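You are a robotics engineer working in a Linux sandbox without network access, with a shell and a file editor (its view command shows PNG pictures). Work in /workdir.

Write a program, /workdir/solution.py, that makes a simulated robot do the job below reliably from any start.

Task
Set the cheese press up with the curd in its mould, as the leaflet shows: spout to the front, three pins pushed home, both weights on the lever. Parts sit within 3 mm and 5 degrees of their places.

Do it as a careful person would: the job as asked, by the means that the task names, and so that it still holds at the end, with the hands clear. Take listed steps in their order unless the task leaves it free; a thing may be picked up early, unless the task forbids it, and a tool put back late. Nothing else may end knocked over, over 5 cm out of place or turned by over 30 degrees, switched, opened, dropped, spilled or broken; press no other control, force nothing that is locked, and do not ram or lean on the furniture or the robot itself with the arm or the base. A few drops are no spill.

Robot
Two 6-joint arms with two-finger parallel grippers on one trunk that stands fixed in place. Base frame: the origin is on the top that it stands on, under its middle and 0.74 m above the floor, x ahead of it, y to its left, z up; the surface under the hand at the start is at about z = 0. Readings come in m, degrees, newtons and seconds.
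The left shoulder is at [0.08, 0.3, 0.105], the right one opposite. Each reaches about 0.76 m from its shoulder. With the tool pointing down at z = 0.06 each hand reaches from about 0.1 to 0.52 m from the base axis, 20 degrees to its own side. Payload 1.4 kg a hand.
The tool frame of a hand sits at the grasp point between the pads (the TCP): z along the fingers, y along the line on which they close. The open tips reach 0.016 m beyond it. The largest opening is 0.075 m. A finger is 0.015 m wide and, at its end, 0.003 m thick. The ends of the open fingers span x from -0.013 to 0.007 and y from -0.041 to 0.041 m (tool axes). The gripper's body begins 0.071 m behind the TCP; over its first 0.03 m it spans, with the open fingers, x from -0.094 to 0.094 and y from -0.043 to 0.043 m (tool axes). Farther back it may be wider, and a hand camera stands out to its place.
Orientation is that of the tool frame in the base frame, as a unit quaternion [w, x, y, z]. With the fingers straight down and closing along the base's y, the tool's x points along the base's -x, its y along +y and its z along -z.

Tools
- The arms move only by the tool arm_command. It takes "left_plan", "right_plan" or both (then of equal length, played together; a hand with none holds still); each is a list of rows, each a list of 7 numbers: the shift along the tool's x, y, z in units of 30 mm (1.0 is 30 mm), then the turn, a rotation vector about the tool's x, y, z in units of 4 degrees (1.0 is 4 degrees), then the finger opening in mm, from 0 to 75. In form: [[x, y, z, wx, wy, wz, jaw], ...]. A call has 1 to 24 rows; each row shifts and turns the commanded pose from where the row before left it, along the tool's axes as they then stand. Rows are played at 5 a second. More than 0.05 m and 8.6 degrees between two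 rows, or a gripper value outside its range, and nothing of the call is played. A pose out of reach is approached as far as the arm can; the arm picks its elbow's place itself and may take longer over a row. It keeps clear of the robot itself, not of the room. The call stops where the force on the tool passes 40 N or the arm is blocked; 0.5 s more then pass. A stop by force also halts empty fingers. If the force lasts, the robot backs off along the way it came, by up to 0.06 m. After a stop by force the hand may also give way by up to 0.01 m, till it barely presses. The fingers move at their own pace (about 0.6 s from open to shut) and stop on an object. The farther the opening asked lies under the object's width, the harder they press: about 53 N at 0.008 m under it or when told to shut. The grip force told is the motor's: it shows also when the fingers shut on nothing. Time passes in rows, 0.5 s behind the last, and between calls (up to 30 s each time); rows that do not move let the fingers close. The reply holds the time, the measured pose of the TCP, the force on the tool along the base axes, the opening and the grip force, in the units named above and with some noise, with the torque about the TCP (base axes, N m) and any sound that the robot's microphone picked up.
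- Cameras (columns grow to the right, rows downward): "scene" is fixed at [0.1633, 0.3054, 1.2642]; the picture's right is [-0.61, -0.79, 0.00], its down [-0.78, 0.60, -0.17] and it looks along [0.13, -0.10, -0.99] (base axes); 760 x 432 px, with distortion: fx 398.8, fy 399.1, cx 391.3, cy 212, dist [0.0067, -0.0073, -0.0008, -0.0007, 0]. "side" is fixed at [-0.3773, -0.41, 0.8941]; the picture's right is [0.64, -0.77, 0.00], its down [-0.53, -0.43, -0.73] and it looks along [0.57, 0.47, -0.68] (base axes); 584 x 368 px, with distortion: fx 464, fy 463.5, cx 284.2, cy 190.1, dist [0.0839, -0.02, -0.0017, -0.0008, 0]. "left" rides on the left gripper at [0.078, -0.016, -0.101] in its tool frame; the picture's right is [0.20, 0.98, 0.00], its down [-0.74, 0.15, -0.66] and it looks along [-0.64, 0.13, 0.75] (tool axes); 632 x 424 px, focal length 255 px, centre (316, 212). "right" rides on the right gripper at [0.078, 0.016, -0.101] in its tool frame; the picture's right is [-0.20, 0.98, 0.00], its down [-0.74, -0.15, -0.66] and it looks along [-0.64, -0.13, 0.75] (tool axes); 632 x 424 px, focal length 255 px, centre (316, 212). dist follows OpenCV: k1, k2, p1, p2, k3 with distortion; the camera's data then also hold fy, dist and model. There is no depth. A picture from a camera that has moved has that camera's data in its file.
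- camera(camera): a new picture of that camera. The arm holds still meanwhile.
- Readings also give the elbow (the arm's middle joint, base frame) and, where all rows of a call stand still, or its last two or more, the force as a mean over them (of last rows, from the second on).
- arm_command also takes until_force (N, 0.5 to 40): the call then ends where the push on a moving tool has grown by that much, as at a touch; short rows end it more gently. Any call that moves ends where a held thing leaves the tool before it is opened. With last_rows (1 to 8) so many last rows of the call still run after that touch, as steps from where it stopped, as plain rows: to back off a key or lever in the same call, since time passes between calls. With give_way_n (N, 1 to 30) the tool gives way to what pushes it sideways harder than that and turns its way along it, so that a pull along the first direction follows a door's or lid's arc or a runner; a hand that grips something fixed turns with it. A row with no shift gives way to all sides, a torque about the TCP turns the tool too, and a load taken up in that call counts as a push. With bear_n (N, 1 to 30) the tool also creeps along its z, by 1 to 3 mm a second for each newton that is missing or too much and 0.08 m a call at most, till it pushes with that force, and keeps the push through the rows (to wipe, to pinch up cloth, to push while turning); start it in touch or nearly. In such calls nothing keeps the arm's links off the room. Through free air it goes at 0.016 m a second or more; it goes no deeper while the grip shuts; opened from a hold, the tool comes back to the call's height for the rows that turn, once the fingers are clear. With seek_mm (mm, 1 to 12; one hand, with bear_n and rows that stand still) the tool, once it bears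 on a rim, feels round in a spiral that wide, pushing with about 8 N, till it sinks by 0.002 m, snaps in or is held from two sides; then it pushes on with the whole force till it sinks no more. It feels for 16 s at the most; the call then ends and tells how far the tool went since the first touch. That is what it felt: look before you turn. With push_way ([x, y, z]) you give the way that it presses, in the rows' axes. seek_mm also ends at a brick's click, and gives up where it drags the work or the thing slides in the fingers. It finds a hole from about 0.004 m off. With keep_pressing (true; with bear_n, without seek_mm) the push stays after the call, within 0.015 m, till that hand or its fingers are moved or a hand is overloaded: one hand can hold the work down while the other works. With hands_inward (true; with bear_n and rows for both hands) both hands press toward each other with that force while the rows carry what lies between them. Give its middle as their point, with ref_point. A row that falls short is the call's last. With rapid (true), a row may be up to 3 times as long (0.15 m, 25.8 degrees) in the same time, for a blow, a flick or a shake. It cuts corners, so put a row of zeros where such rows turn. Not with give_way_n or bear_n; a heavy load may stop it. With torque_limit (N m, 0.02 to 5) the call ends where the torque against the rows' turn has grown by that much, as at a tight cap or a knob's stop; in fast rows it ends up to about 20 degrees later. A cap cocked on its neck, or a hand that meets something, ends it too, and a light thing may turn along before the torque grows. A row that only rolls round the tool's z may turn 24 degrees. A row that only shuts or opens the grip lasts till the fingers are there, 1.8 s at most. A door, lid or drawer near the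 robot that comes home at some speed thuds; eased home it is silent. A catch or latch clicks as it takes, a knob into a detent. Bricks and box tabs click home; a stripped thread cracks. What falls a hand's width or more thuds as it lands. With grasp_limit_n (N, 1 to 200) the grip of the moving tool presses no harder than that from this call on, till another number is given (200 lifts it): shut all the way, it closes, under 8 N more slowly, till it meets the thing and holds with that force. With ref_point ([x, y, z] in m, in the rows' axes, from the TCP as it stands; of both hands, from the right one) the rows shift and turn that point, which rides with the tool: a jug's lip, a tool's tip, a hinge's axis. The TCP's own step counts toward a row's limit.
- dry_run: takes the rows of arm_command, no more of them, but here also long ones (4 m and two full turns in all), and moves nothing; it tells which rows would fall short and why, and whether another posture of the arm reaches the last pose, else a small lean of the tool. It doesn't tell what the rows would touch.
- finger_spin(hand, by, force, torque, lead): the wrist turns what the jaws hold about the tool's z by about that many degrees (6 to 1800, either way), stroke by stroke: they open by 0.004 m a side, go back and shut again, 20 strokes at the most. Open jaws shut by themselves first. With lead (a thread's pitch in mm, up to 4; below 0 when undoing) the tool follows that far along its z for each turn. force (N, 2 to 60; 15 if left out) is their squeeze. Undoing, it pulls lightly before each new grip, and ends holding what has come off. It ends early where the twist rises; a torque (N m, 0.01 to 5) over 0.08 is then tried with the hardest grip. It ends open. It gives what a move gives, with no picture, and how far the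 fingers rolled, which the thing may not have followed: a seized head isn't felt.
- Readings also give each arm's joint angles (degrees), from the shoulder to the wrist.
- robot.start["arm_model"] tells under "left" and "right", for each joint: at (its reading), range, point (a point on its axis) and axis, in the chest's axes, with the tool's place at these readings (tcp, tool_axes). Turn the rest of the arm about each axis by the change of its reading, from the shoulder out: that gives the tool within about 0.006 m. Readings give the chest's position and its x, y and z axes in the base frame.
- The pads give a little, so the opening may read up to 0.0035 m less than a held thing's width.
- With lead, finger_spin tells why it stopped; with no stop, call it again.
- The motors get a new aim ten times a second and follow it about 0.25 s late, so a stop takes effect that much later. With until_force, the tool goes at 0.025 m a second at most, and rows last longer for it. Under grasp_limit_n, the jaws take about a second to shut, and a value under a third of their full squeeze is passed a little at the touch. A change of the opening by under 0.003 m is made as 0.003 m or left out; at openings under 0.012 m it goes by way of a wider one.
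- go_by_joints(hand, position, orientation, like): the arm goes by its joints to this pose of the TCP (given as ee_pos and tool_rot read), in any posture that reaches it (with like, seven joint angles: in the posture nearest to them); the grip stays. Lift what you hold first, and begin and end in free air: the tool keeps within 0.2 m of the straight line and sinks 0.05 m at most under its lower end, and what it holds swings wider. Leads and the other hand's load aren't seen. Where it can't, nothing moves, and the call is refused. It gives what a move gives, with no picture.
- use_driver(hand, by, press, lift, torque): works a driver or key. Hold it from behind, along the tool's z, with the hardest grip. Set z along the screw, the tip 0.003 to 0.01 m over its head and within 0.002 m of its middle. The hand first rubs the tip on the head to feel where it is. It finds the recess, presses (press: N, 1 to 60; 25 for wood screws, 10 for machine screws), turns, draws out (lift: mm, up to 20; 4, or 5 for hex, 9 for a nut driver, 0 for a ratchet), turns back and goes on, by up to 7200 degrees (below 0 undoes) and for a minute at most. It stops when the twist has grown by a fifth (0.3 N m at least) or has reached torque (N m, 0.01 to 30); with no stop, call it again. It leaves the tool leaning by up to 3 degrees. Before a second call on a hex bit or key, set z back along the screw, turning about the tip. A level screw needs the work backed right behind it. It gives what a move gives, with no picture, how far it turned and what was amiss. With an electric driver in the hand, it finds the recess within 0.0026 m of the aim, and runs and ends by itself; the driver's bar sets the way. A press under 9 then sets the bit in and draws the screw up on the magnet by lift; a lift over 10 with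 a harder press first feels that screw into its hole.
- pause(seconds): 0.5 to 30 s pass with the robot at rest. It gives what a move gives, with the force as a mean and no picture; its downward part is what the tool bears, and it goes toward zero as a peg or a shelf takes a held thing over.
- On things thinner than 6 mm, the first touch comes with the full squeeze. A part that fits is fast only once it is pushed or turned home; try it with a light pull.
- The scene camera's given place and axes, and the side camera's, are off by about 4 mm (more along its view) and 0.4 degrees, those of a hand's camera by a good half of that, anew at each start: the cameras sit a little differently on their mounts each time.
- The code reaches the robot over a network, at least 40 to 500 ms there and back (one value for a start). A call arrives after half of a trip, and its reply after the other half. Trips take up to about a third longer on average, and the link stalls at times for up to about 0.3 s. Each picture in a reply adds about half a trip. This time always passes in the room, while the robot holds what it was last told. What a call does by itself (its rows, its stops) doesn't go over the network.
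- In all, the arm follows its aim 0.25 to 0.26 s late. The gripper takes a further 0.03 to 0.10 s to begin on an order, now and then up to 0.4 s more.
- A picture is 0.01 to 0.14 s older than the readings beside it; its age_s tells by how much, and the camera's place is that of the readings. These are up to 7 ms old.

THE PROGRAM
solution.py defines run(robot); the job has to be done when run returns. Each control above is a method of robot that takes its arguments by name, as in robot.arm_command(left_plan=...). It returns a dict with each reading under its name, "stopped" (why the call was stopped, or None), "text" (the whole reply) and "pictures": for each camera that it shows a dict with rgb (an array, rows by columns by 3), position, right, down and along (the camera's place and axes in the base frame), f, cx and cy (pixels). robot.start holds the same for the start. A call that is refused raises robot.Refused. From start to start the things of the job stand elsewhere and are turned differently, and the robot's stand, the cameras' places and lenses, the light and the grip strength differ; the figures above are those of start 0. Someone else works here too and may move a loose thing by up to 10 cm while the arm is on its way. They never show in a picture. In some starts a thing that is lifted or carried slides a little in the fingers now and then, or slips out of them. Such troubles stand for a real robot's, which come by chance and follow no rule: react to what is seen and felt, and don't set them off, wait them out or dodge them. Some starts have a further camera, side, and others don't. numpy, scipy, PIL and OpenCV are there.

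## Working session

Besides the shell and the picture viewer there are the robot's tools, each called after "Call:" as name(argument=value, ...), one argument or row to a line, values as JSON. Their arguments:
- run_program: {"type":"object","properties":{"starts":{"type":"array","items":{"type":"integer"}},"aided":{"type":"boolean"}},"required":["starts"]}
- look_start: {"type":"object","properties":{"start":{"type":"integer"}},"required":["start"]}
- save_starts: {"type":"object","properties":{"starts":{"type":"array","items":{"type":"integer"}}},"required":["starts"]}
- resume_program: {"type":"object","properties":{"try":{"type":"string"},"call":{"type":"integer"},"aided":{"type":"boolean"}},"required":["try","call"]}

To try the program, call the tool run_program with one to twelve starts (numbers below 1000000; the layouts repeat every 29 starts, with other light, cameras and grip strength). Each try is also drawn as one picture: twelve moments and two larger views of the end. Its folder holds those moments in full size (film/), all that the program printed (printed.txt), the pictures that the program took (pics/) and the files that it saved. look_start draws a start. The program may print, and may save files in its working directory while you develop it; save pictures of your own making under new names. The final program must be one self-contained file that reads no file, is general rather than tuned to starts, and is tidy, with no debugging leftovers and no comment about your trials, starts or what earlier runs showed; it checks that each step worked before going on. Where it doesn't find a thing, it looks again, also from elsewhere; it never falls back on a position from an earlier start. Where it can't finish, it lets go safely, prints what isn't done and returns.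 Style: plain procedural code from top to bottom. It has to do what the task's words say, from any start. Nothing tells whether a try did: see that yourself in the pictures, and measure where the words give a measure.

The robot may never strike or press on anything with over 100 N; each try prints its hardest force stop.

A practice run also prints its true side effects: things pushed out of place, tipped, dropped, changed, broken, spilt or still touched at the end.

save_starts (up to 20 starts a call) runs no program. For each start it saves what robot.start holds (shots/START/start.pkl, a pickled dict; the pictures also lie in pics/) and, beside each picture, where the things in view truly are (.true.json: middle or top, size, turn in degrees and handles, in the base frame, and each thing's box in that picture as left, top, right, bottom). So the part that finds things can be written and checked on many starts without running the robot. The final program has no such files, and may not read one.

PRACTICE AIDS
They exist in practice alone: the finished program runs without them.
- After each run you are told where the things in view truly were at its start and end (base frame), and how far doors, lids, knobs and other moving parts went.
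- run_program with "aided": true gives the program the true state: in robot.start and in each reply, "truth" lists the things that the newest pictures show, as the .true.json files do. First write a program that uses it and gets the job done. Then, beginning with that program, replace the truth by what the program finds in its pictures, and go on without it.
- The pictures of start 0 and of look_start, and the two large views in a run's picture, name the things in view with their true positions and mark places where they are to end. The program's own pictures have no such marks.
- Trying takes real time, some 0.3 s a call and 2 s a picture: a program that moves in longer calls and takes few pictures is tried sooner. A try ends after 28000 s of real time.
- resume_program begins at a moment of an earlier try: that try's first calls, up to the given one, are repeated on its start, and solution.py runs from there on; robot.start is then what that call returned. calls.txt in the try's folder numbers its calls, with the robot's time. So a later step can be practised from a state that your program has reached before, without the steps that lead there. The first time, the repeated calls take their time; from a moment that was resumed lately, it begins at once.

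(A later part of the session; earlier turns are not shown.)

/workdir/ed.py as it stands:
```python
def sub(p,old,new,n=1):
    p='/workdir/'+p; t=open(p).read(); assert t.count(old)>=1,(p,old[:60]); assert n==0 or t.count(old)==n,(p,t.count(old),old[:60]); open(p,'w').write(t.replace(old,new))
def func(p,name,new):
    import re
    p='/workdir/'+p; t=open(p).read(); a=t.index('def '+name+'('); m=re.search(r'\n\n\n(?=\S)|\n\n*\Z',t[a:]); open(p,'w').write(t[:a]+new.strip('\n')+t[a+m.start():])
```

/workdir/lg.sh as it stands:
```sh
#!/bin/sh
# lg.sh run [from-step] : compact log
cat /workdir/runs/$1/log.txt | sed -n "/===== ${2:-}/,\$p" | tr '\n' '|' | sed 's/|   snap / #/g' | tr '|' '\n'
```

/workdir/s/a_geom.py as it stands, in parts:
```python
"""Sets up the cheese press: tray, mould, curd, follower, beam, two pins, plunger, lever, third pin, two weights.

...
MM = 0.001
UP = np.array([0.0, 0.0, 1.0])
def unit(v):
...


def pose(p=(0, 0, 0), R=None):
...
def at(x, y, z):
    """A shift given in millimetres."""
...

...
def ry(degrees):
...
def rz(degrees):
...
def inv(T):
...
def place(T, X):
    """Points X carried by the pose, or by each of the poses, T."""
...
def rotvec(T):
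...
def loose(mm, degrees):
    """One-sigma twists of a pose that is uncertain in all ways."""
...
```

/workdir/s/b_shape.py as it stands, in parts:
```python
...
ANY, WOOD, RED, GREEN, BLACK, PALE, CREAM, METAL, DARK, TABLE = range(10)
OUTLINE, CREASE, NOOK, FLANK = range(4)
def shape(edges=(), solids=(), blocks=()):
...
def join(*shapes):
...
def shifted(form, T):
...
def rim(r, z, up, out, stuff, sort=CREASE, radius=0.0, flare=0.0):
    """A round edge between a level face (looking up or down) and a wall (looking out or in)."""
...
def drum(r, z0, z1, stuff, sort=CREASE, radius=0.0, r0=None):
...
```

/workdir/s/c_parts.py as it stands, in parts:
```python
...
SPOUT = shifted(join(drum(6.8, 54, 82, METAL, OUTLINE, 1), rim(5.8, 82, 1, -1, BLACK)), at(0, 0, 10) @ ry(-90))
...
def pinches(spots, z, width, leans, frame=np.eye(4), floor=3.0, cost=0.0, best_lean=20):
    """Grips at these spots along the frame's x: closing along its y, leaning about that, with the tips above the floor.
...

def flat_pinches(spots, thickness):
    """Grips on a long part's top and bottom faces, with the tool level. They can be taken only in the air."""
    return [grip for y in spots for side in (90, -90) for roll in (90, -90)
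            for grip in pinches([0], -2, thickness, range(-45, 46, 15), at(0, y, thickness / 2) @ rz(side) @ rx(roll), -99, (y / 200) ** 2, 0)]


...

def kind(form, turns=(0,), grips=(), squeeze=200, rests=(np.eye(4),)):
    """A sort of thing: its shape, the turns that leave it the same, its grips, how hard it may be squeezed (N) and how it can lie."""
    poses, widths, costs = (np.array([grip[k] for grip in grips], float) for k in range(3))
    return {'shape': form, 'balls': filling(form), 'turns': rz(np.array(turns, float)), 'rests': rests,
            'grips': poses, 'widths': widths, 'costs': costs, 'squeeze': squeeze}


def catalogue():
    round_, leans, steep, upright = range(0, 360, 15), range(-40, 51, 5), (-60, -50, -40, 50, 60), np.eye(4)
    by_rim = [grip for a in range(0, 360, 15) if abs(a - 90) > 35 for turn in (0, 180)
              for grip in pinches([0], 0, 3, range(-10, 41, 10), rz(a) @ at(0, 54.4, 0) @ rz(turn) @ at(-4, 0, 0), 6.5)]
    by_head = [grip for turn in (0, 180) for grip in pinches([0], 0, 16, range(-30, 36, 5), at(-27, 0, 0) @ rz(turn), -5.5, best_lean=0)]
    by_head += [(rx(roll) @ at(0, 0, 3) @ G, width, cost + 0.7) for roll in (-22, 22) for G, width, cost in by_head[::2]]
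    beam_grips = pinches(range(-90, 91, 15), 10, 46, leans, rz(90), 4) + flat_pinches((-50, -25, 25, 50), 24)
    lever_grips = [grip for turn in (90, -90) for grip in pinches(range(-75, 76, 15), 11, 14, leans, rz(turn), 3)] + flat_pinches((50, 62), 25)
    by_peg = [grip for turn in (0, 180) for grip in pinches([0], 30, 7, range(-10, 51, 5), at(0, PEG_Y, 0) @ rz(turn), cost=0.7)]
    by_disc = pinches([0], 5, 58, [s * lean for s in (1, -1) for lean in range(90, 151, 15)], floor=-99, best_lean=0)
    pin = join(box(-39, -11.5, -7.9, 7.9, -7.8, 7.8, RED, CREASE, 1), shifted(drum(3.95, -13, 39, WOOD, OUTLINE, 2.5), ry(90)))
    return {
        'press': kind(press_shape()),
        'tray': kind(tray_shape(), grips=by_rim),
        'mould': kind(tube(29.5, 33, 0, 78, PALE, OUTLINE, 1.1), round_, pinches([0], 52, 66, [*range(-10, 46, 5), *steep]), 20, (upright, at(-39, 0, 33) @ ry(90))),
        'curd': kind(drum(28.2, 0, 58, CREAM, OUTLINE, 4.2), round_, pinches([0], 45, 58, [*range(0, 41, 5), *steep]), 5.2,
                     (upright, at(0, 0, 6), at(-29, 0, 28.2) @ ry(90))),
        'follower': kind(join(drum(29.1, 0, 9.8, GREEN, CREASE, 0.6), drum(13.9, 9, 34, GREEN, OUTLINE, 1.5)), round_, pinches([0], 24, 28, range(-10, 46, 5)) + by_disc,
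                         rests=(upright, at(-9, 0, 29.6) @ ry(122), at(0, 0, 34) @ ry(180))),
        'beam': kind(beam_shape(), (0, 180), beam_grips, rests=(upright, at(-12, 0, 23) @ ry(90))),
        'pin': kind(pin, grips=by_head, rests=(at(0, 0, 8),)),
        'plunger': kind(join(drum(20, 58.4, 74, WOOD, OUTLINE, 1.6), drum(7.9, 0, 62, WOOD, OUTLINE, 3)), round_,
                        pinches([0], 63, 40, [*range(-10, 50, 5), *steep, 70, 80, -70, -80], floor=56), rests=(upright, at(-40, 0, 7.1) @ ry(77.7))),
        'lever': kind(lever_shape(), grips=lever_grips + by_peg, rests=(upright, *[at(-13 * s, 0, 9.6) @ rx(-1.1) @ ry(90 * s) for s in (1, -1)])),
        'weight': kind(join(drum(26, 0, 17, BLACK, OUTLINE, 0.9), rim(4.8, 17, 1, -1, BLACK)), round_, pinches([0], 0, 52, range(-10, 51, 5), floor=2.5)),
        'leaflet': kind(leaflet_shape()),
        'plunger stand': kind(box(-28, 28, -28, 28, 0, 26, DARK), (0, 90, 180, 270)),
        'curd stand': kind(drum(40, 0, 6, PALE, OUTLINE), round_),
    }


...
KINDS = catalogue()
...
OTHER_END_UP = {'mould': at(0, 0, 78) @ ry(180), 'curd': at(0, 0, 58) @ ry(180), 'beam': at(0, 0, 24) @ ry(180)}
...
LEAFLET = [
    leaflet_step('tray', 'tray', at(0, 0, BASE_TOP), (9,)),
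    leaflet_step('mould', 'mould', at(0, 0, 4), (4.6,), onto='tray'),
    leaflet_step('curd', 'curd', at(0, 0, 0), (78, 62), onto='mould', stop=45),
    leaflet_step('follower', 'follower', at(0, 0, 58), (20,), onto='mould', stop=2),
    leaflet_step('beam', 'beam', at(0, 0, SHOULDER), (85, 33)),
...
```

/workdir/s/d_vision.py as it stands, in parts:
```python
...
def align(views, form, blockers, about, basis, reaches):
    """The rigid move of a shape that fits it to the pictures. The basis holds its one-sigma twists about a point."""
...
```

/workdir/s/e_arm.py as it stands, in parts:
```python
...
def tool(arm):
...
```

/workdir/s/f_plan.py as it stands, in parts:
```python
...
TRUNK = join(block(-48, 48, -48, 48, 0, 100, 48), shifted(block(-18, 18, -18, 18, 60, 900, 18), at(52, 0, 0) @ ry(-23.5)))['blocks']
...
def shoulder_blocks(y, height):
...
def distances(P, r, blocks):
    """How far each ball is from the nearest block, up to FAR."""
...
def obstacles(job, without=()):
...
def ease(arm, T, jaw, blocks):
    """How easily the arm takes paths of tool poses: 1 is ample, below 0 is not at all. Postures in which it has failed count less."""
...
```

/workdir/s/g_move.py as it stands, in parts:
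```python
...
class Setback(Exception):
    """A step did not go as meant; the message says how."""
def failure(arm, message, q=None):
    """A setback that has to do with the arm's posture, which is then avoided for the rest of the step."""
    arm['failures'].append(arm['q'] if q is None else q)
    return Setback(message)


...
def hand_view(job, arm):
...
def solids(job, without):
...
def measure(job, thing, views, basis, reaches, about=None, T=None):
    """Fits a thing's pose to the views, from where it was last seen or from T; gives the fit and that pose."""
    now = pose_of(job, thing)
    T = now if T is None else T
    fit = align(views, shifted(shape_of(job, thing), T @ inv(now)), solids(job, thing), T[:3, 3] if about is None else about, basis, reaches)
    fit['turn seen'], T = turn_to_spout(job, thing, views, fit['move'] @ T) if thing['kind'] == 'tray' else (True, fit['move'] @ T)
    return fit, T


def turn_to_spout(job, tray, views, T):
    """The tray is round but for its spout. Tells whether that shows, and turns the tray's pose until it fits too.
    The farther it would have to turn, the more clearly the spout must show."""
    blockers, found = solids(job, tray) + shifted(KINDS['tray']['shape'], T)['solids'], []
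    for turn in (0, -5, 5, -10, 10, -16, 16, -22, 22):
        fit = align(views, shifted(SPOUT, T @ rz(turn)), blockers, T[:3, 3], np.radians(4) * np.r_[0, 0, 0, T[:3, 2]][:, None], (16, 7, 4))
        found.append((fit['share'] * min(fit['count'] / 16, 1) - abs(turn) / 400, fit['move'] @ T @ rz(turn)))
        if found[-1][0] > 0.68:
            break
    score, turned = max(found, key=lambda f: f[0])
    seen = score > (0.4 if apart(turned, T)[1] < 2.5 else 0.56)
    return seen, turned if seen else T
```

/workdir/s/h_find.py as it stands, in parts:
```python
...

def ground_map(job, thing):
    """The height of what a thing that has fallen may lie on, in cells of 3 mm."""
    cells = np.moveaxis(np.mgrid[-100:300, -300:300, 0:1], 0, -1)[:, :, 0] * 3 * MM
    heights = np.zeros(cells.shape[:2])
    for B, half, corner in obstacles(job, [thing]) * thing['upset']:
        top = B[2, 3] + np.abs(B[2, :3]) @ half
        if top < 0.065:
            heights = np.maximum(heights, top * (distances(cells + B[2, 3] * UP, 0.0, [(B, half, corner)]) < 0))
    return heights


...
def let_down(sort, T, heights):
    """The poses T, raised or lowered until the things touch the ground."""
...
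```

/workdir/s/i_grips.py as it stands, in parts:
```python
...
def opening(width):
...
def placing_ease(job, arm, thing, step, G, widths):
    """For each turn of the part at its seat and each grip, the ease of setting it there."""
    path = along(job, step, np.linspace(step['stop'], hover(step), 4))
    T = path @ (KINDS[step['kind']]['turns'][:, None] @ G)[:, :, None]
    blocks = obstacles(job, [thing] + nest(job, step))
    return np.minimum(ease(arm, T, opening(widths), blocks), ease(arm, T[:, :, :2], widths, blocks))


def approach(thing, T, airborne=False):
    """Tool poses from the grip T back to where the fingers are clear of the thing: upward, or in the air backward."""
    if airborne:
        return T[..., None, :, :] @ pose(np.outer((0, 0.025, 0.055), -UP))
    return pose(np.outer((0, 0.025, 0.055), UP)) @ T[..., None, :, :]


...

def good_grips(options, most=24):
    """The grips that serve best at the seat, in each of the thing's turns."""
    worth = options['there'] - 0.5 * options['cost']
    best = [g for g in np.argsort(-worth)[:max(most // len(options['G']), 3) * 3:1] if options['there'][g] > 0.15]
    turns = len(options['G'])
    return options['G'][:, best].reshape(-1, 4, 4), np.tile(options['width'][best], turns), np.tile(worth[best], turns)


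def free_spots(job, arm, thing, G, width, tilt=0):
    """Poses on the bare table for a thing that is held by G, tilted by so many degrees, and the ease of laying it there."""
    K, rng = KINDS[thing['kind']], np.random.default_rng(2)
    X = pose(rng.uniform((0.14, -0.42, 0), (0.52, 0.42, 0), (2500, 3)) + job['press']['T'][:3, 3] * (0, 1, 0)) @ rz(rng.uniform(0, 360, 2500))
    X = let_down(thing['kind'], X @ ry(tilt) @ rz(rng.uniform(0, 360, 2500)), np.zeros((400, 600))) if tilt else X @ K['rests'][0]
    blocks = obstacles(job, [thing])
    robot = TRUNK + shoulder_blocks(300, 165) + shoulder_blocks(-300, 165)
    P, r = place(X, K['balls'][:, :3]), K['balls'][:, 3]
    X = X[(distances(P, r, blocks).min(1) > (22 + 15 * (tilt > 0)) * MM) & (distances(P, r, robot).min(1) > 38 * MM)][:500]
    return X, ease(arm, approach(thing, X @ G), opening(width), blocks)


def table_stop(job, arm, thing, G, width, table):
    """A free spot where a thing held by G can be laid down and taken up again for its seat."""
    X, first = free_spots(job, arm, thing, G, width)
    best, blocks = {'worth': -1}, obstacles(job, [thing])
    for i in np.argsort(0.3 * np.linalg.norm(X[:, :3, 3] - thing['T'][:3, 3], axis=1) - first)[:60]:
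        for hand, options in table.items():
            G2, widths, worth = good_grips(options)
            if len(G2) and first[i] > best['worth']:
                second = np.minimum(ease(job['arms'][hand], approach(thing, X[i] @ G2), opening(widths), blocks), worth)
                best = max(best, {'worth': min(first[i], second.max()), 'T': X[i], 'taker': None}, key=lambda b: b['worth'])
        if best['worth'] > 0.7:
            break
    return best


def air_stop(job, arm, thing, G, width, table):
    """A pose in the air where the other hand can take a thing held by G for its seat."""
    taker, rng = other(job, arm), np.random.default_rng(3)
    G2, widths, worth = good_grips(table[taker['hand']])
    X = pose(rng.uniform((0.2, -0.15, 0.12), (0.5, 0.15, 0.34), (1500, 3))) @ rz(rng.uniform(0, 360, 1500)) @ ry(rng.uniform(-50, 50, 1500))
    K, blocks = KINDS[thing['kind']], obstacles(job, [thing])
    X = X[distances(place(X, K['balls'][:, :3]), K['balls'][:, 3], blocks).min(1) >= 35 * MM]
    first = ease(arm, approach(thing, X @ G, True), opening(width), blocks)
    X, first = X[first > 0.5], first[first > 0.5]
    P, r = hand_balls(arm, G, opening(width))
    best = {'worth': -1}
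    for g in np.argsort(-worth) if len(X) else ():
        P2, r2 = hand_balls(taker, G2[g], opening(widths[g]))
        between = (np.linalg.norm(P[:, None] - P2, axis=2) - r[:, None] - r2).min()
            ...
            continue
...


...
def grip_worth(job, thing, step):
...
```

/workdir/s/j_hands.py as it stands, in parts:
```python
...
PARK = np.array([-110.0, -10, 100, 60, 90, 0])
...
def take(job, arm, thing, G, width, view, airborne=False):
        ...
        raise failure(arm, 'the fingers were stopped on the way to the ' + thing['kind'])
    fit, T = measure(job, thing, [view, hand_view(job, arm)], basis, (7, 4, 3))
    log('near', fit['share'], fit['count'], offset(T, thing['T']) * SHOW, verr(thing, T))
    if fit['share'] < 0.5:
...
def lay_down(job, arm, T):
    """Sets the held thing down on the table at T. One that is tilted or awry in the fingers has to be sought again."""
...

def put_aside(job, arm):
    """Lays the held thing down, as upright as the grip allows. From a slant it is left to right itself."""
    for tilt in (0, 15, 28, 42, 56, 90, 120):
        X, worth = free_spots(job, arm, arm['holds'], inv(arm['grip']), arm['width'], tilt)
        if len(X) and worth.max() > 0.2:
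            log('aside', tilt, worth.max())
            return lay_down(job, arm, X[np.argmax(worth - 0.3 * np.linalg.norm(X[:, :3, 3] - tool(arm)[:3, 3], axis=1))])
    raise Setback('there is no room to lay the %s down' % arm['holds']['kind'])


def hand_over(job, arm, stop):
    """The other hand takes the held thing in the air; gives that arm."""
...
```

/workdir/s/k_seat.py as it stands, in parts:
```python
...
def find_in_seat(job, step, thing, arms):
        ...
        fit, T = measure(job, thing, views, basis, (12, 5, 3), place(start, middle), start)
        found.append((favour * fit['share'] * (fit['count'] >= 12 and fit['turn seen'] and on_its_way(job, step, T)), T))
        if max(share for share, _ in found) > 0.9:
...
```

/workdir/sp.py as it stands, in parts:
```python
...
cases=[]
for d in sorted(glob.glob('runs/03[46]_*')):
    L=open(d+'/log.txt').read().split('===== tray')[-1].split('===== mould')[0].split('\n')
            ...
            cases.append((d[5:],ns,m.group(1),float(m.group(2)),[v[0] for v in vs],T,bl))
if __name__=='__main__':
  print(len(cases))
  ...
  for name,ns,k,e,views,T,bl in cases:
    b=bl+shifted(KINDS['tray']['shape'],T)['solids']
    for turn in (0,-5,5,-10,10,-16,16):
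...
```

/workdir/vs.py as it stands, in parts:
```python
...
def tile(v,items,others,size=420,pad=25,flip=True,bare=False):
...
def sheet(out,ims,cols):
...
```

View /workdir/v/a.png

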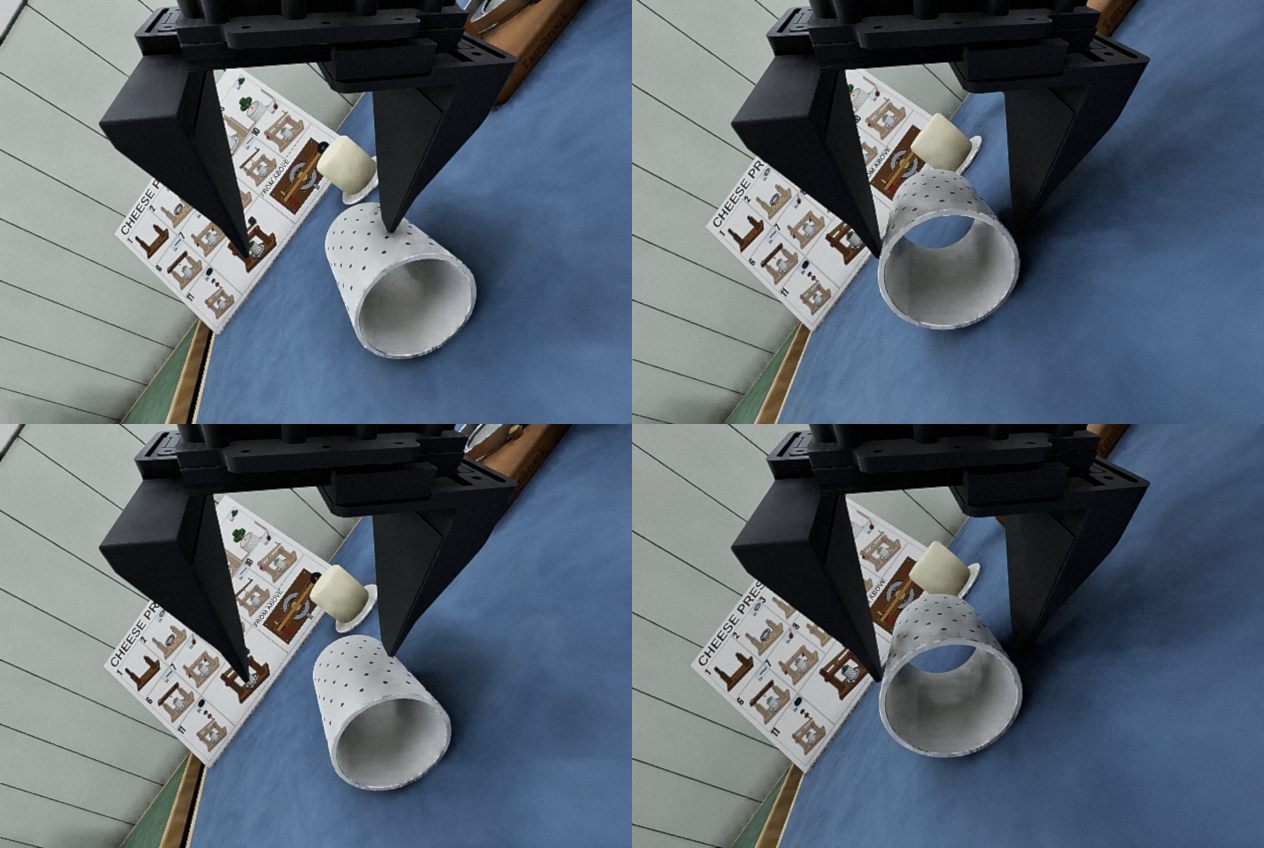

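```bash
cd /workdir && grep -n "def unit" -A3 s/a_geom.py; grep -n "^def pose" -A9 s/a_geom.py; cat > cov.py <<'E'
exec(open('dev.py').read())
log=lambda *a:None
STEPOF={'mould':'mould','curd':'curd','plunger':'plunger','follower':'follower','tray':'tray','beam':'beam','lever':'lever','pin':'right_pin','weight':'first_weight'}
def cases(kind,ri,n,seed=0):
    rng=np.random.default_rng(seed); runs=sorted(glob.glob('runs/036_*'))
    while n:
        job=pickle.load(open(runs[rng.integers(len(runs))]+'/job_%s.pkl'%STEPOF[kind],'rb'))[0]
        step=[s for s in LEAFLET if s['name'].replace(' ','_')==STEPOF[kind]][0]
        for a in job['arms'].values(): a['q']=PARK.copy(); a['failures']=[]
        th=[t for t in job['things'] if t['kind']==kind and t['state']=='loose'][0]
        T=pose((rng.uniform(0.1,0.56),job['press']['T'][1,3]+rng.uniform(-.3,.3),0))@rz(rng.uniform(0,360))@KINDS[kind]['rests'][ri]
        b=KINDS[kind]['balls']
        if distances(place(T,b[:,:3]),b[:,3]/1.15,obstacles(job,[th])+TRUNK+shoulder_blocks(300,165)+shoulder_blocks(-300,165)).min()<0: continue
        th.update(T=T,upset=True); n-=1
        yield job,th,step
if __name__=='__main__':
  for spec in sys.argv[2:]:
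    kind,ri=spec.split(':'); out=[]; t0=time.time()
    for job,th,step in cases(kind,int(ri),int(sys.argv[1])):
        w=grip_worth(job,th,step)
        if kind in OTHER_END_UP and int(ri):
            T=th['T']; th['T']=T@OTHER_END_UP[kind]; w=max(w,grip_worth(job,th,step))
        c=place(th['T'],KINDS[kind]['balls'][:,:3].mean(0))
        out.append((w,c[0],c[1]-job['press']['T'][1,3],c[1]))
    o=np.array(out); print(spec,'none',(o[:,0]==-9).sum(),'of',len(o),'worths',np.sort(o[o[:,0]>-9,0]).round(1)[:14],'%.0fs'%(time.time()-t0)); print('   none at',(o[o[:,0]==-9,1:3]*1e3).astype(int).tolist())
E
export OMP_NUM_THREADS=1; (python3 cov.py 24 mould:1 curd:2 > o1.txt &  python3 cov.py 24 plunger:1 follower:1 follower:2 > o2.txt; wait); cat o1.txt o2.txt
```

```text
18:def unit(v):
19-    v = np.asarray(v, float)
20-    return v / np.maximum(np.linalg.norm(v, axis=-1, keepdims=True), 1e-12)
21-
23:def pose(p=(0, 0, 0), R=None):
24-    p = np.asarray(p, float)
25-    T = np.zeros(p.shape[:-1] + (4, 4)) + np.eye(4)
26-    T[..., :3, 3] = p
27-    if R is not None:
28-        T[..., :3, :3] = R
29-    return T
30-
31-
32-def at(x, y, z):
mould:1 none 1 of 24 worths [-0.1  0.1  0.2  0.3  0.3  0.5  0.5  0.6  0.7  0.7  0.8  0.8  0.8  0.8] 12s
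   none at [[152, 137]]
curd:2 none 3 of 24 worths [0.1 0.3 0.4 0.4 0.5 0.6 0.6 0.6 0.7 0.7 0.7 0.8 0.8 0.8] 8s
   none at [[462, -156], [526, -35], [152, 137]]
plunger:1 none 4 of 24 worths [-1.2  0.3  0.4  0.5  0.5  0.6  0.8  0.8  0.8  0.8  0.9  0.9  0.9  0.9] 4s
   none at [[250, -44], [538, -39], [534, -270], [270, -44]]
follower:1 none 0 of 24 worths [-1.6 -1.6 -1.5 -1.4 -1.4 -1.4 -1.4 -1.4 -1.4 -1.3 -1.3 -1.3 -1.3 -1.3] 10s
   none at []
follower:2 none 0 of 24 worths [-1.8 -1.8 -1.6 -1.6 -1.6 -1.6 -1.6 -1.6 -1.6 -1.6 -1.6 -1.6 -1.6 -1.6] 9s
   none at []
```

```bash
cd /workdir && cp -r s old/s_037 && cat > /tmp/e.py <<'E'
from ed import *
func('s/i_grips.py','approach','''
def approach(T, airborne=False):
    """Tool poses from the grip T back to where the fingers are clear of the thing: upward between them, or in the air backward."""
    way = -T[..., :3, 2] if airborne else unit(UP - T[..., :3, 1] * T[..., 2:3, 1])
    return pose(way[..., None, :] * np.array([[0], [0.025], [0.055]])) @ T[..., None, :, :]
''')
for f in ('s/i_grips.py','s/j_hands.py'): sub(f,'approach(thing, ','approach(',0)
func('s/i_grips.py','good_grips','''
def good_grips(options, most, rest=None):
    """The grips that serve best at the seat, with their widths and worths. For a thing at rest they have to come from above."""
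    G = options['G']
    widths, there, worth = (np.broadcast_to(v, G.shape[:2]) for v in (options['width'], options['there'], options['there'] - 0.5 * options['cost']))
    usable = there > 0.15
    if rest is not None:
        usable &= ((rest @ G)[..., 2, 2] < -0.45) & (np.abs((rest @ G)[..., 2, 1]) < 0.4)
    best = np.argsort(-worth[usable])[:most]
    return G[usable][best], widths[usable][best], worth[usable][best]


def ways_to_lay(thing, G):
    """How a thing that is held by G can be put on the table: its pose as it is let go, how it then rests, and a discount.
    First upright, then at the slants from which it rights itself, then tipped over."""
    K = KINDS[thing['kind']]
    slants = [(ry(s * slant), 1 - slant / 200) for slant in range(15, K['righting'] + 1, 14) for s in (1, -1)[:1 + (len(K['turns']) == 1)]]
    ways = [(K['rests'][0], K['rests'][0], 1)] + [(let_down(thing['kind'], T[None], FLAT)[0], K['rests'][0], discount) for T, discount in slants]
    ways += [(rest, rest, 0.6) for rest in K['rests'] if -1 < rest[2, 2] < 1]
    return [(T @ K['turns'][np.argmin((T @ K['turns'] @ G)[:, 2, 2])], rest, discount) for T, rest, discount in ways]
''')
func('s/i_grips.py','free_spots','''
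def free_spots(job, arm, thing, G, width, lying):
    """Places on the bare table for a thing that is held by G and is to be let go lying so, and the ease of laying it there."""
    K, rng = KINDS[thing['kind']], np.random.default_rng(2)
    X = pose(rng.uniform((0.14, -0.42, 0), (0.52, 0.42, 0), (2500, 3)) + job['press']['T'][:3, 3] * (0, 1, 0)) @ rz(rng.uniform(0, 360, 2500))
    blocks = obstacles(job, [thing])
    robot = TRUNK + shoulder_blocks(300, 165) + shoulder_blocks(-300, 165)
    P, r = place(X @ lying, K['balls'][:, :3]), K['balls'][:, 3]
    X = X[(distances(P, r, blocks).min(1) > (22 + 15 * (lying[2, 2] < 0.99)) * MM) & (distances(P, r, robot).min(1) > 38 * MM)][:500]
    return X, ease(arm, approach(X @ lying @ G), opening(width), blocks)
''')
func('s/i_grips.py','table_stop','''
def table_stop(job, arm, thing, G, width, table):
    """A free spot where a thing held by G can be laid down and taken up again for its seat."""
    best, blocks = {'worth': -1}, obstacles(job, [thing])
    for lying, rest, discount in ways_to_lay(thing, G):
        if best['worth'] > 0.5 * discount or (lying @ G)[2, 2] > -0.25:
            continue
        X, first = free_spots(job, arm, thing, G, width, lying)
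        seconds = [(job['arms'][hand], *good_grips(options, 150, rest)) for hand, options in table.items()]
        for i in np.argsort(0.3 * np.linalg.norm(X[:, :3, 3] - thing['T'][:3, 3], axis=1) - first)[:60]:
            for taker, G2, widths, worth in seconds:
                if len(G2) and discount * first[i] > max(best['worth'], 0):
                    second = np.minimum(ease(taker, approach(X[i] @ rest @ G2), opening(widths), blocks), worth)
                    best = max(best, {'worth': discount * min(first[i], second.max()), 'T': X[i] @ lying, 'taker': None}, key=lambda b: b['worth'])
            if best['worth'] > 0.7 * discount:
                break
    return best
''')
sub('s/i_grips.py',"good_grips(table[taker['hand']])","good_grips(table[taker['hand']], 72)")
func('s/j_hands.py','put_aside','''
def put_aside(job, arm):
    """Lays the held thing down, as upright as the grip allows."""
    G = inv(arm['grip'])
    for lying, _, _ in ways_to_lay(arm['holds'], G):
        X, worth = free_spots(job, arm, arm['holds'], G, arm['width'], lying)
        if len(X) and worth.max() > 0.2:
            log('aside', lying[2, 2], worth.max())
            return lay_down(job, arm, X[np.argmax(worth - 0.3 * np.linalg.norm(X[:, :3, 3] - tool(arm)[:3, 3], axis=1))] @ lying)
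    raise Setback('there is no room to lay the %s down' % arm['holds']['kind'])
''')
sub('s/h_find.py',"    heights = np.zeros(cells.shape[:2])\n","    heights = FLAT\n")
sub('s/h_find.py',"def ground_map(","FLAT = np.zeros((400, 600))\n\n\ndef ground_map(")
sub('s/c_parts.py','''def kind(form, turns=(0,), grips=(), squeeze=200, rests=(np.eye(4),)):
    """A sort of thing: its shape, the turns that leave it the same, its grips, how hard it may be squeezed (N) and how it can lie."""''','''def kind(form, turns=(0,), grips=(), squeeze=200, rests=(np.eye(4),), righting=29):
    """A sort of thing: its shape, the turns that leave it the same, its grips, how hard it may be squeezed (N),
    how it can lie, and the greatest slant from which it rights itself."""''')
sub('s/c_parts.py',"'rests': rests,","'rests': rests, 'righting': righting,")
sub('s/c_parts.py',"""    by_disc = pinches([0], 5, 58, [s * lean for s in (1, -1) for lean in range(90, 151, 15)], floor=-99, best_lean=0)
""","""    by_mould = pinches([0], 52, 66, [*range(-10, 46, 5), *steep]) + side_pinches(42, 66, (72, 84, 96))
    by_curd = pinches([0], 45, 58, [*range(0, 41, 5), *steep]) + side_pinches(32, 58, (72, 84, 96))
    by_knob = pinches([0], 24, 28, range(-10, 46, 5)) + side_pinches(24, 28, (60, 75, 90)) + side_pinches(5, 58, range(90, 151, 15))
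    by_cap = pinches([0], 63, 40, [*range(-10, 50, 5), *steep, 70, 80, -70, -80], floor=56) + side_pinches(66, 40, (90, 105))
    by_stem = side_pinches(20, 16, range(55, 146, 15)) + side_pinches(40, 16, range(70, 116, 15))
""")
sub('s/c_parts.py',"round_, pinches([0], 52, 66, [*range(-10, 46, 5), *steep]), 20,","round_, by_mould, 20,")
sub('s/c_parts.py',"""round_, pinches([0], 45, 58, [*range(0, 41, 5), *steep]), 5.2,
                     (""","round_, by_curd, 5.2, (")
sub('s/c_parts.py',"round_, pinches([0], 24, 28, range(-10, 46, 5)) + by_disc,","round_, by_knob,")
sub('s/c_parts.py',"at(0, 0, 34) @ ry(180))),","at(0, 0, 34) @ ry(180)), righting=57),")
sub('s/c_parts.py',"""round_,
                        pinches([0], 63, 40, [*range(-10, 50, 5), *steep, 70, 80, -70, -80], floor=56), rests=(upright, at(-40, 0, 7.1) @ ry(77.7))),""","""round_, by_cap + by_stem,
                        rests=(upright, at(-40, 0, 7.1) @ ry(77.7), at(0, 0, 74) @ ry(180)), righting=0),""")
sub('s/c_parts.py',"@ ry(90 * s) for s in (1, -1)])),","@ ry(90 * s) for s in (1, -1)]), righting=0),")
sub('s/c_parts.py',"def flat_pinches(",'''def side_pinches(z, width, leans):
    """Grips across a round part for when it has tipped over."""
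    return pinches([0], z, width, [s * lean for s in (1, -1) for lean in leans], floor=-99, best_lean=0)


def flat_pinches(''')
E
PYTHONPATH=. python3 /tmp/e.py; export OMP_NUM_THREADS=1; (python3 cov.py 24 mould:1 curd:2 lever:1 > o1.txt &  python3 cov.py 24 plunger:1 plunger:2 follower:1 follower:2 > o2.txt; wait); cat o1.txt o2.txt
```

```text
mould:1 none 0 of 24 worths [-1.2  0.3  0.4  0.4  0.4  0.4  0.4  0.5  0.5  0.7  0.7  0.8  0.8  0.8] 17s
   none at []
curd:2 none 0 of 24 worths [0.1 0.2 0.4 0.5 0.5 0.5 0.6 0.6 0.6 0.6 0.7 0.7 0.7 0.8] 13s
   none at []
lever:1 none 2 of 24 worths [-0.3 -0.  -0.   0.   0.2  0.3  0.3  0.3  0.4  0.4  0.4  0.4  0.4  0.4] 8s
   none at [[537, -224], [551, -204]]
plunger:1 none 0 of 24 worths [-0.1  0.   0.   0.1  0.1  0.2  0.4  0.6  0.6  0.8  0.8  0.8  0.8  0.9] 6s
   none at []
plunger:2 none 1 of 24 worths [-1.5 -1.5 -1.5 -1.5 -1.5 -1.5 -1.5 -1.5 -1.5 -1.5 -1.5 -1.5 -1.5 -1.5] 10s
   none at [[152, 137]]
follower:1 none 0 of 24 worths [-1.6 -1.6 -1.6 -1.6 -1.5 -1.4 -0.3 -0.1  0.   0.   0.2  0.2  0.2  0.2] 17s
   none at []
follower:2 none 0 of 24 worths [-1.8 -1.8 -1.6 -1.6 -1.6 -1.6 -1.6 -1.6 -1.6 -1.6 -1.6 -1.6 -1.6 -1.6] 25s
   none at []
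```

```bash
cd /workdir && for r in 037_start28 037_start27; do ./lg.sh $r 'left pin' | awk '/^=====/{s=$3} s~/pin/' | grep -E "^(=====|pushed|release|seated|SETB|grip|shut)" | cut -c1-110; done | head -60; ./lg.sh 037_start27 tray | sed -n '1,/===== mould/p' | grep -E "^(release|seated|SETB|entered|line up)" | cut -c1-110
```

```text
===== left pin
grip pin right 0.62 False 35.00 [-33.3 0.0 11.6]
shut 14.80 52.00 [-1.4 -0.5 -0.2 -0.0 -0.0 0.2]
SETBACK the arm was stopped: test drop
seated left pin [0.0 0.0 0.0 0.0] 0.07 1.49 E[41.8 -83.0 144.0 y44.2] #52
grip pin left 0.36 False 30.00 [-32.5 0.0 11.9]
shut 14.80 51.90 [-0.1 0.5 -0.0 -0.2 0.1 -0.1]
pushed 9 3.17 None
pushed 16 4.33 None
pushed 24 6.68 None
pushed 32 8.01 None
release 5.85 2.64
seated left pin [77.4 73.2 74.0 34.2] 3.56 3.16 E[-6.8 6.1 -0.4 y-18.8] #91 #92
seated left pin [105.8] 3.87 3.26 E[-7.2 6.5 -0.3 y-18.0] #94
SETBACK the left pin is not in its seat
grip pin left 0.69 False 35.00 [-33.3 0.0 11.6]
shut 15.20 52.00 [0.0 0.0 0.1 -0.1 0.1 0.0]
pushed 9 0.19 None
release 0.16 1.92
seated left pin [99.6] 0.58 1.57 E[-6.0 6.6 -0.1 y89.5] #113 #114
===== right pin
grip pin right 0.64 False 25.00 [-31.6 0.0 12.0]
shut 14.80 52.30 [0.8 0.9 -0.8 -0.1 -0.2 0.3]
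SETBACK the arm was stopped: test drop
seated right pin [0.0 0.0 0.0 0.0] 48.09 1.49 E[-52.9 -195.1 0.7 y-88.9] #118
grip pin right 0.38 False 10.00 [-28.9 0.0 11.5]
shut 14.80 51.80 [-0.1 -0.5 0.0 -0.2 -0.3 -0.4]
pushed 9 1.36 None
pushed 16 1.40 None
release 1.48 2.49
seated right pin [105.8] 0.98 10.74 E[-6.5 5.5 0.1 y0.8] #149 #150
seated right pin [109.2] 1.34 12.81 E[-7.0 5.5 -0.2 y0.5] #152
SETBACK the right pin is not in its seat
grip pin right 0.29 False 35.00 [-33.3 0.0 11.6]
shut 15.20 51.60 [0.6 -0.2 -0.5 -0.3 -0.3 -0.2]
pushed 9 0.12 None
release -0.02 1.84
seated right pin [99.0] 1.22 1.80 E[-5.2 5.2 -0.1 y0.5] #171 #172
===== left pin
grip pin left 0.58 False 35.00 [-33.3 0.0 11.6]
shut 15.10 55.30 [0.6 0.3 -0.2 -0.3 -0.2 -0.0]
pushed 9 0.81 None
pushed 16 0.91 None
release 1.05 1.87
seated left pin [106.3] 0.92 0.76 E[-0.8 -2.8 0.1 y-0.1] #232 #233
===== right pin
grip pin left 0.61 False 20.00 [-30.8 0.0 11.9]
shut 15.10 55.20 [-0.1 0.1 0.6 0.1 0.2 -0.1]
SETBACK the arm was stopped: test drop
seated right pin [0.0 0.0 0.0 0.0] 0.00 0.00 E[83.2 34.9 144.1 y17.1] #237
grip pin right 0.64 False 35.00 [-33.3 0.0 11.6]
shut 15.10 55.40 [0.1 0.1 -0.7 -0.1 0.2 0.3]
pushed 9 0.34 None
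release 0.18 1.55
seated right pin [103.8] 0.61 1.07 E[1.3 -3.5 -0.2 y-76.1] #272 #273
===== lever pin
grip pin left 0.02 False 36.59 [-32.5 5.6 13.8]
shut 15.10 55.10 [1.2 -0.1 0.8 0.0 -0.5 -0.0]
SETBACK the arm was stopped: test drop
grip pin left 0.29 True 0.00 [-27.0 0.0 11.0]
SETBACK the arm was stopped: test drop
line up 11.05 0.66 0.66
entered 2.00 1.73
release 0.16 2.12
seated tray [0.0 0.0 82.3] 1.93 8.43 E[-0.5 -3.1 -0.3 y0.0] #14 #15
seated tray [0.0 79.1 75.0] 1.37 8.03 E[-1.0 -2.8 0.1 y0.4] #16
SETBACK the tray is not in its seat
line up 11.07 1.49 1.49
line up 11.54 0.68 0.68
entered 0.96 0.76
release -0.24 0.82
seated tray [100.3] 0.75 0.53 E[-1.1 -4.1 -0.3 y0.6] #30 #31
```

```bash
cd /workdir && ./lg.sh 037_start27 tray | sed -n '1,/not in its seat/p' | grep -E "^(found|near|shut|in hand|release|feed|withdraw)" | cut -c1-130 | tail -14
```

```text
near 0.87 415 [-1.1 -1.0 1.0 0.1 0.4 0.1] E[-3.8 -4.0 -0.2 y0.6]
shut 1.80 55.10 [-0.2 0.4 0.0 -0.1 -0.0 0.0]
in hand 0.78 255 1.80 [5.2 0.9 -2.8 0.5 -0.3 0.0] E[-2.3 -4.2 -0.9 y8.2] #4
in hand 0.76 259 1.80 [-6.1 0.1 5.2 5.3 -0.1 6.7] E[-0.7 -3.4 -0.1 y-0.3] #5
in hand 0.80 413 1.80 [6.0 -1.3 -5.0 -5.4 -0.0 -6.5] E[-1.0 -5.4 -0.2 y8.1] #6 #7
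in hand 0.81 416 1.80 [-0.0 0.0 0.0 0.0 -0.0 0.1] E[-0.6 -4.9 -0.0 y8.3] #8 #9
feed 2 2.89 0.36 [0.2 0.2 0.0 0.1 -0.0 -0.2] [0.4 0.0 0.0] None
feed 1 1.83 0.84 [-0.1 -0.3 0.0 0.0 0.1 -0.3] [-0.9 0.7 0.6] None
in hand 0.82 431 1.80 [-0.2 -0.1 0.2 0.1 -0.1 0.1] E[-0.1 -5.1 -0.1 y8.1] #10 #11
feed -1.00 0.12 1.60 [1.3 -0.4 0.0 0.1 -0.2 -0.3] [0.1 0.3 -1.0] None
feed -2.12 -0.21 1.49 [1.2 -0.2 0.1 0.1 -0.3 -0.3] [1.1 -1.8 3.6] None
in hand 0.83 426 1.80 [-0.2 -0.0 0.2 0.2 -0.0 0.2] E[-0.9 -5.6 -0.7 y8.0] #12 #13
release 0.16 2.12
withdraw 0 [2.2 9.2 19.3 26.8]
```

```bash
cd /workdir && python3 vs.py v/a.png 037_start27 400 3 4 6 7 4b 6b 7b
```

```text
(no output)
```

View /workdir/v/a.png

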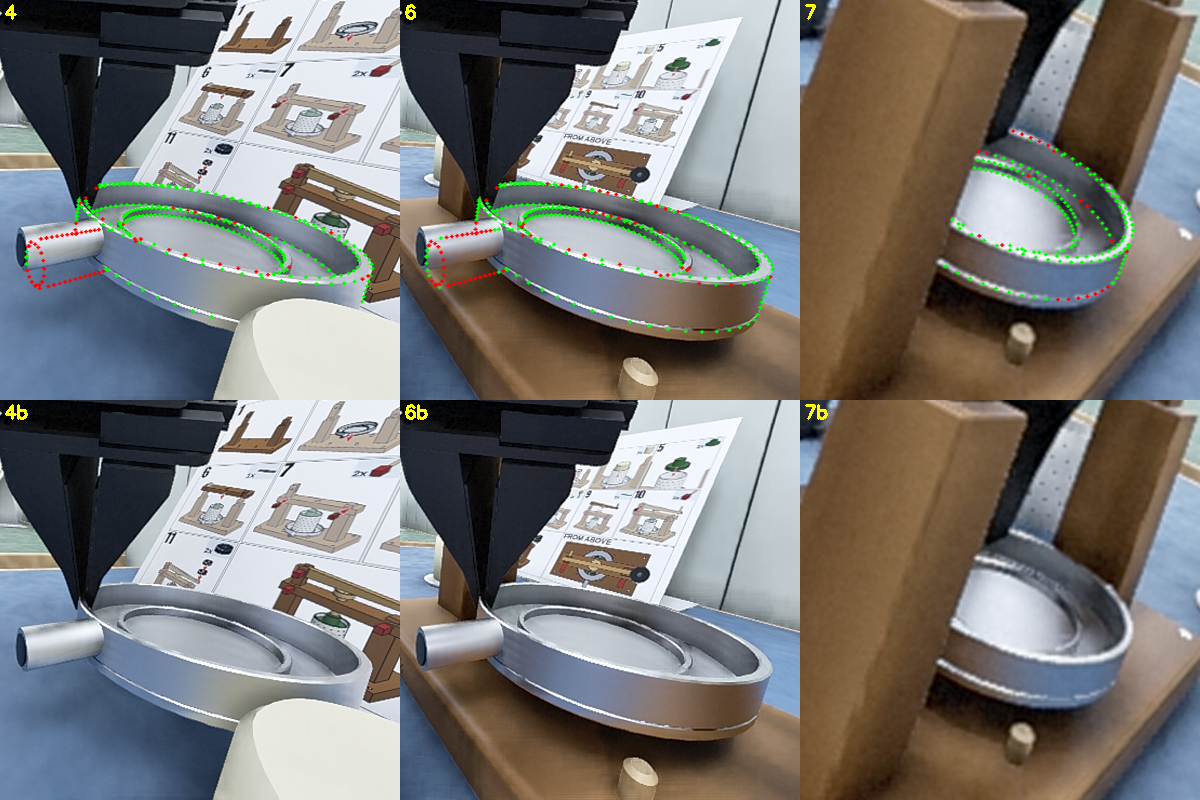

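```bash
cd /workdir && cat > /tmp/e.py <<'E'
from ed import *
sub('s/g_move.py',"solids(job, tray) + shifted(KINDS['tray']['shape'], T)['solids'], []","solids(job, tray) + shifted(drum(56, 0, 18, ANY), T)['solids'], []")
sub('s/g_move.py',"""    fit['turn seen'], T = turn_to_spout(job, thing, views, fit['move'] @ T) if thing['kind'] == 'tray' else (True, fit['move'] @ T)
    return fit, T
""","""    if thing['kind'] != 'tray':
        return dict(fit, whole=True), fit['move'] @ T
    seen, T = turn_to_spout(job, thing, views, fit['move'] @ T @ rz(-np.degrees(rotvec(fit['move']) @ T[:3, 2])))
    return dict(fit, whole=seen), T
""")
sub('s/k_seat.py',"fit['turn seen']","fit['whole']")
sub('s/c_parts.py',"side_pinches(24, 28, (60, 75, 90))","side_pinches(24, 28, (68, 80, 92))")
sub('s/i_grips.py',"""    return np.minimum(ease(arm, T, opening(widths), blocks), ease(arm, T[:, :, :2], widths, blocks))""",
"""    over_rim = (G[:, 2, 2] < -0.44) | (step['onto'] != 'mould')
    return np.where(over_rim, np.minimum(ease(arm, T, opening(widths), blocks), ease(arm, T[:, :, :2], widths, blocks)), -1)""")
sub('s/j_hands.py',"""    fit, T = measure(job, thing, [view, hand_view(job, arm)], basis, (7, 4, 3))
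""","""    close = hand_view(job, arm)
    fit, T = measure(job, thing, [view, close], basis, (7, 4, 3))
    if fit['share'] < 0.7 and thing['upset']:
        fit, T = max((fit, T), measure(job, thing, [close], loose((5, 5, 1), (0.5, 0.5, 3)), (24, 10, 4, 3)), key=lambda found: found[0]['share'])
""")
E
PYTHONPATH=. python3 /tmp/e.py; sed -i "s/runs\/03\[46\]_\*/runs\/03[467]_*/; s/b=bl+shifted(KINDS\['tray'\]\['shape'\],T)\['solids'\]/b=bl+shifted(drum(56,0,18,ANY),T)['solids']/" sp.py; OMP_NUM_THREADS=1 python3 sp.py | tail -12;  python3 -c "
import numpy as np
R=np.load('/tmp/sp.npy').reshape(-1,7,7)
sc=R[...,3]*np.minimum(R[...,4]/16,1); b=(sc-abs(R[...,1])/400).argmax(1); i=np.arange(len(R))
for lo,hi in((0,.3),(.3,.4),(.4,.5),(.5,.55),(.55,.6),(.6,.7),(.7,1.1)):
    m=(sc[i,b]>=lo)&(sc[i,b]<hi); print(lo,hi,m.sum(),np.sort(abs(R[i,b,2][m]))[::-1][:6].round(1), 'two views',(R[m,0,0]==2).sum())
"
```

```text
1 0 10 176/183 | 11/11 | 11/14 | 4/13 | 4/5 | 1/1
1 10 16 34/40 | 19/30 | 20/49 | 8/9 | 2/12 | 1/14
1 16 24 11/11 | 0/0 | 4/9 | 2/43 | 0/40 | 0/38
1 24 36 0/0 | 0/6 | 0/24 | 0/6 | 0/3 | 0/41
1 36 60 0/0 | 0/0 | 0/0 | 0/0 | 0/0 | 0/0
1 60 999 0/0 | 0/0 | 0/0 | 0/0 | 0/0 | 0/0
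2 0 10 17/17 | 2/2 | 3/3 | 0/0 | 0/0 | 0/0
2 10 16 100/101 | 2/2 | 3/3 | 3/3 | 0/0 | 0/0
2 16 24 176/181 | 15/27 | 0/8 | 0/0 | 0/0 | 0/0
2 24 36 62/66 | 83/140 | 9/76 | 4/37 | 0/4 | 0/0
2 36 60 0/0 | 0/5 | 0/98 | 0/142 | 0/107 | 0/20
2 60 999 0/0 | 0/0 | 0/3 | 0/3 | 0/2 | 0/0
0 0.3 2 [0.8 0.1] two views 0
0.3 0.4 8 [19.2  8.1  3.6  1.5  1.3  0.6] two views 1
0.4 0.5 27 [9.4 8.5 5.7 5.6 5.1 3.4] two views 20
0.5 0.55 24 [8.4 4.3 1.5 1.2 0.9 0.8] two views 19
0.55 0.6 33 [1.3 1.3 1.1 1.1 1.  0.9] two views 25
0.6 0.7 66 [3.2 3.  2.6 2.1 1.8 1.3] two views 52
0.7 1.1 76 [1.5 1.4 1.3 1.2 1.2 1.2] two views 33
```

```bash
cd /workdir && cat > /tmp/t.py <<'E'
exec(open('sp.py').read().split("if __name__=='__main__':\n  print")[0])
KINDS['spout']={'shape':SPOUT}; KINDS['dr']={'shape':drum(56,0,18,ANY)}
ims=[]; rng=np.random.default_rng(1)
c1=[c for c in cases if len(c[4])==1]
for name,ns,k,e,views,T,bl in [c for c in cases if c[0]=='037_start27' and c[1]==[4]]+[c1[i] for i in rng.permutation(len(c1))[:11]]:
    b=bl+shifted(drum(56,0,18,ANY),T)['solids']
    fit=align(views,shifted(SPOUT,T),b,T[:3,3],np.radians(2)*np.r_[0,0,0,T[:3,2]][:,None],(4,3))
    P=fit['move']@T; im=tile(views[0],[('spout',P)],[('dr',P)],300,8); cv2.putText(im,'%.2f %d'%(fit['share'],fit['count']),(4,18),0,0.6,(0,255,255),2); ims.append(im)
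sheet('v/a.png',ims,4)
E
OMP_NUM_THREADS=1 python3 /tmp/t.py
```

```text
(no output)
```

View /workdir/v/a.png

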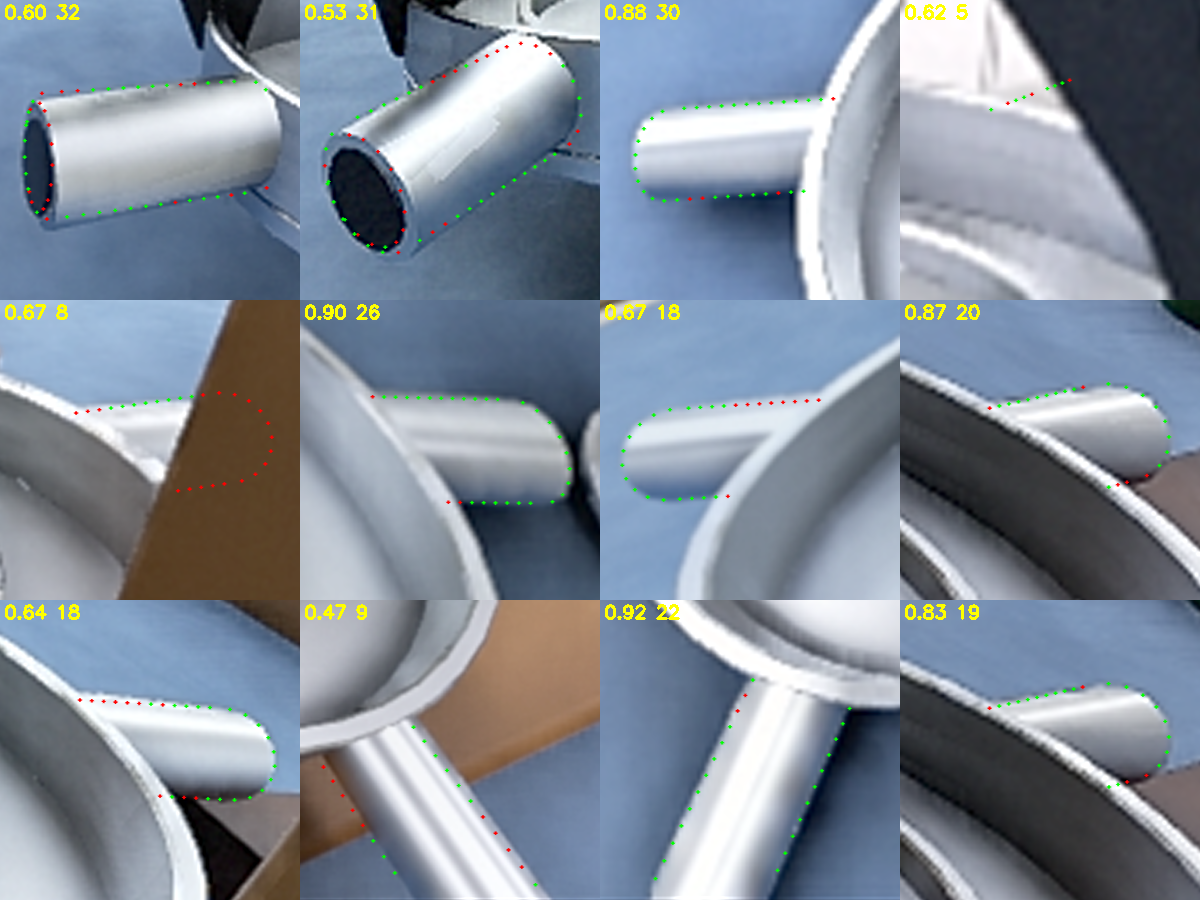

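```bash
cd /workdir && cat > /tmp/t.py <<'E'
exec(open('sp.py').read().split("if __name__=='__main__':\n  print")[0])
def mk(r,z,sl,L,ri,rd): return shifted(join(drum(r,0,L,METAL,OUTLINE,rd),rim(ri,L,1,-1,BLACK)),at(-54,0,z)@ry(-90-sl))
cs=cases[::2]
DR=drum(56,0,18,ANY)
def ev(p):
    S=mk(*p); n=v=0
    for name,ns,k,e,views,T,bl in cs:
        fit=align(views,shifted(S,T),bl+shifted(DR,T)['solids'],T[:3,3],np.radians(2)*np.r_[0,0,0,T[:3,2]][:,None],(4,))
        n+=fit['count']; v+=fit['visible']
    return n/v
p=np.array([6.8,10,0,28,5.8,1.0]); best=ev(p); print(best)
for sc in (2,1,1,.5):
    for d in ((0,.4,1.5,0,0,0),(.15,0,0,0,0,0),(0,.25,0,0,0,0),(0,0,.7,0,0,0),(0,0,0,.3,0,0),(0,0,0,0,.2,0),(0,0,0,0,0,.2)):
        for s in (1,-1):
            ok=False
            while True:
                q=p+s*sc*np.array(d); 
                if q[5]<0: break
                e=ev(q)
                if e<=best: break
                p,best,ok=q,e,True
            if ok: break
    print(p,best,flush=True)
E
OMP_NUM_THREADS=1 timeout 560 python3 /tmp/t.py
```

```text
0.602068854048812
[ 7.1 10.8  3.  28.6  5.   1.8] 0.7156353330184223
[ 7.1  11.05  3.   28.6   5.    1.6 ] 0.7278614457831325
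[ 6.95 11.05  3.   28.6   5.    1.6 ] 0.7367045803873348
[ 6.95 11.18  3.   28.6   5.2   1.6 ] 0.7392638036809815
```

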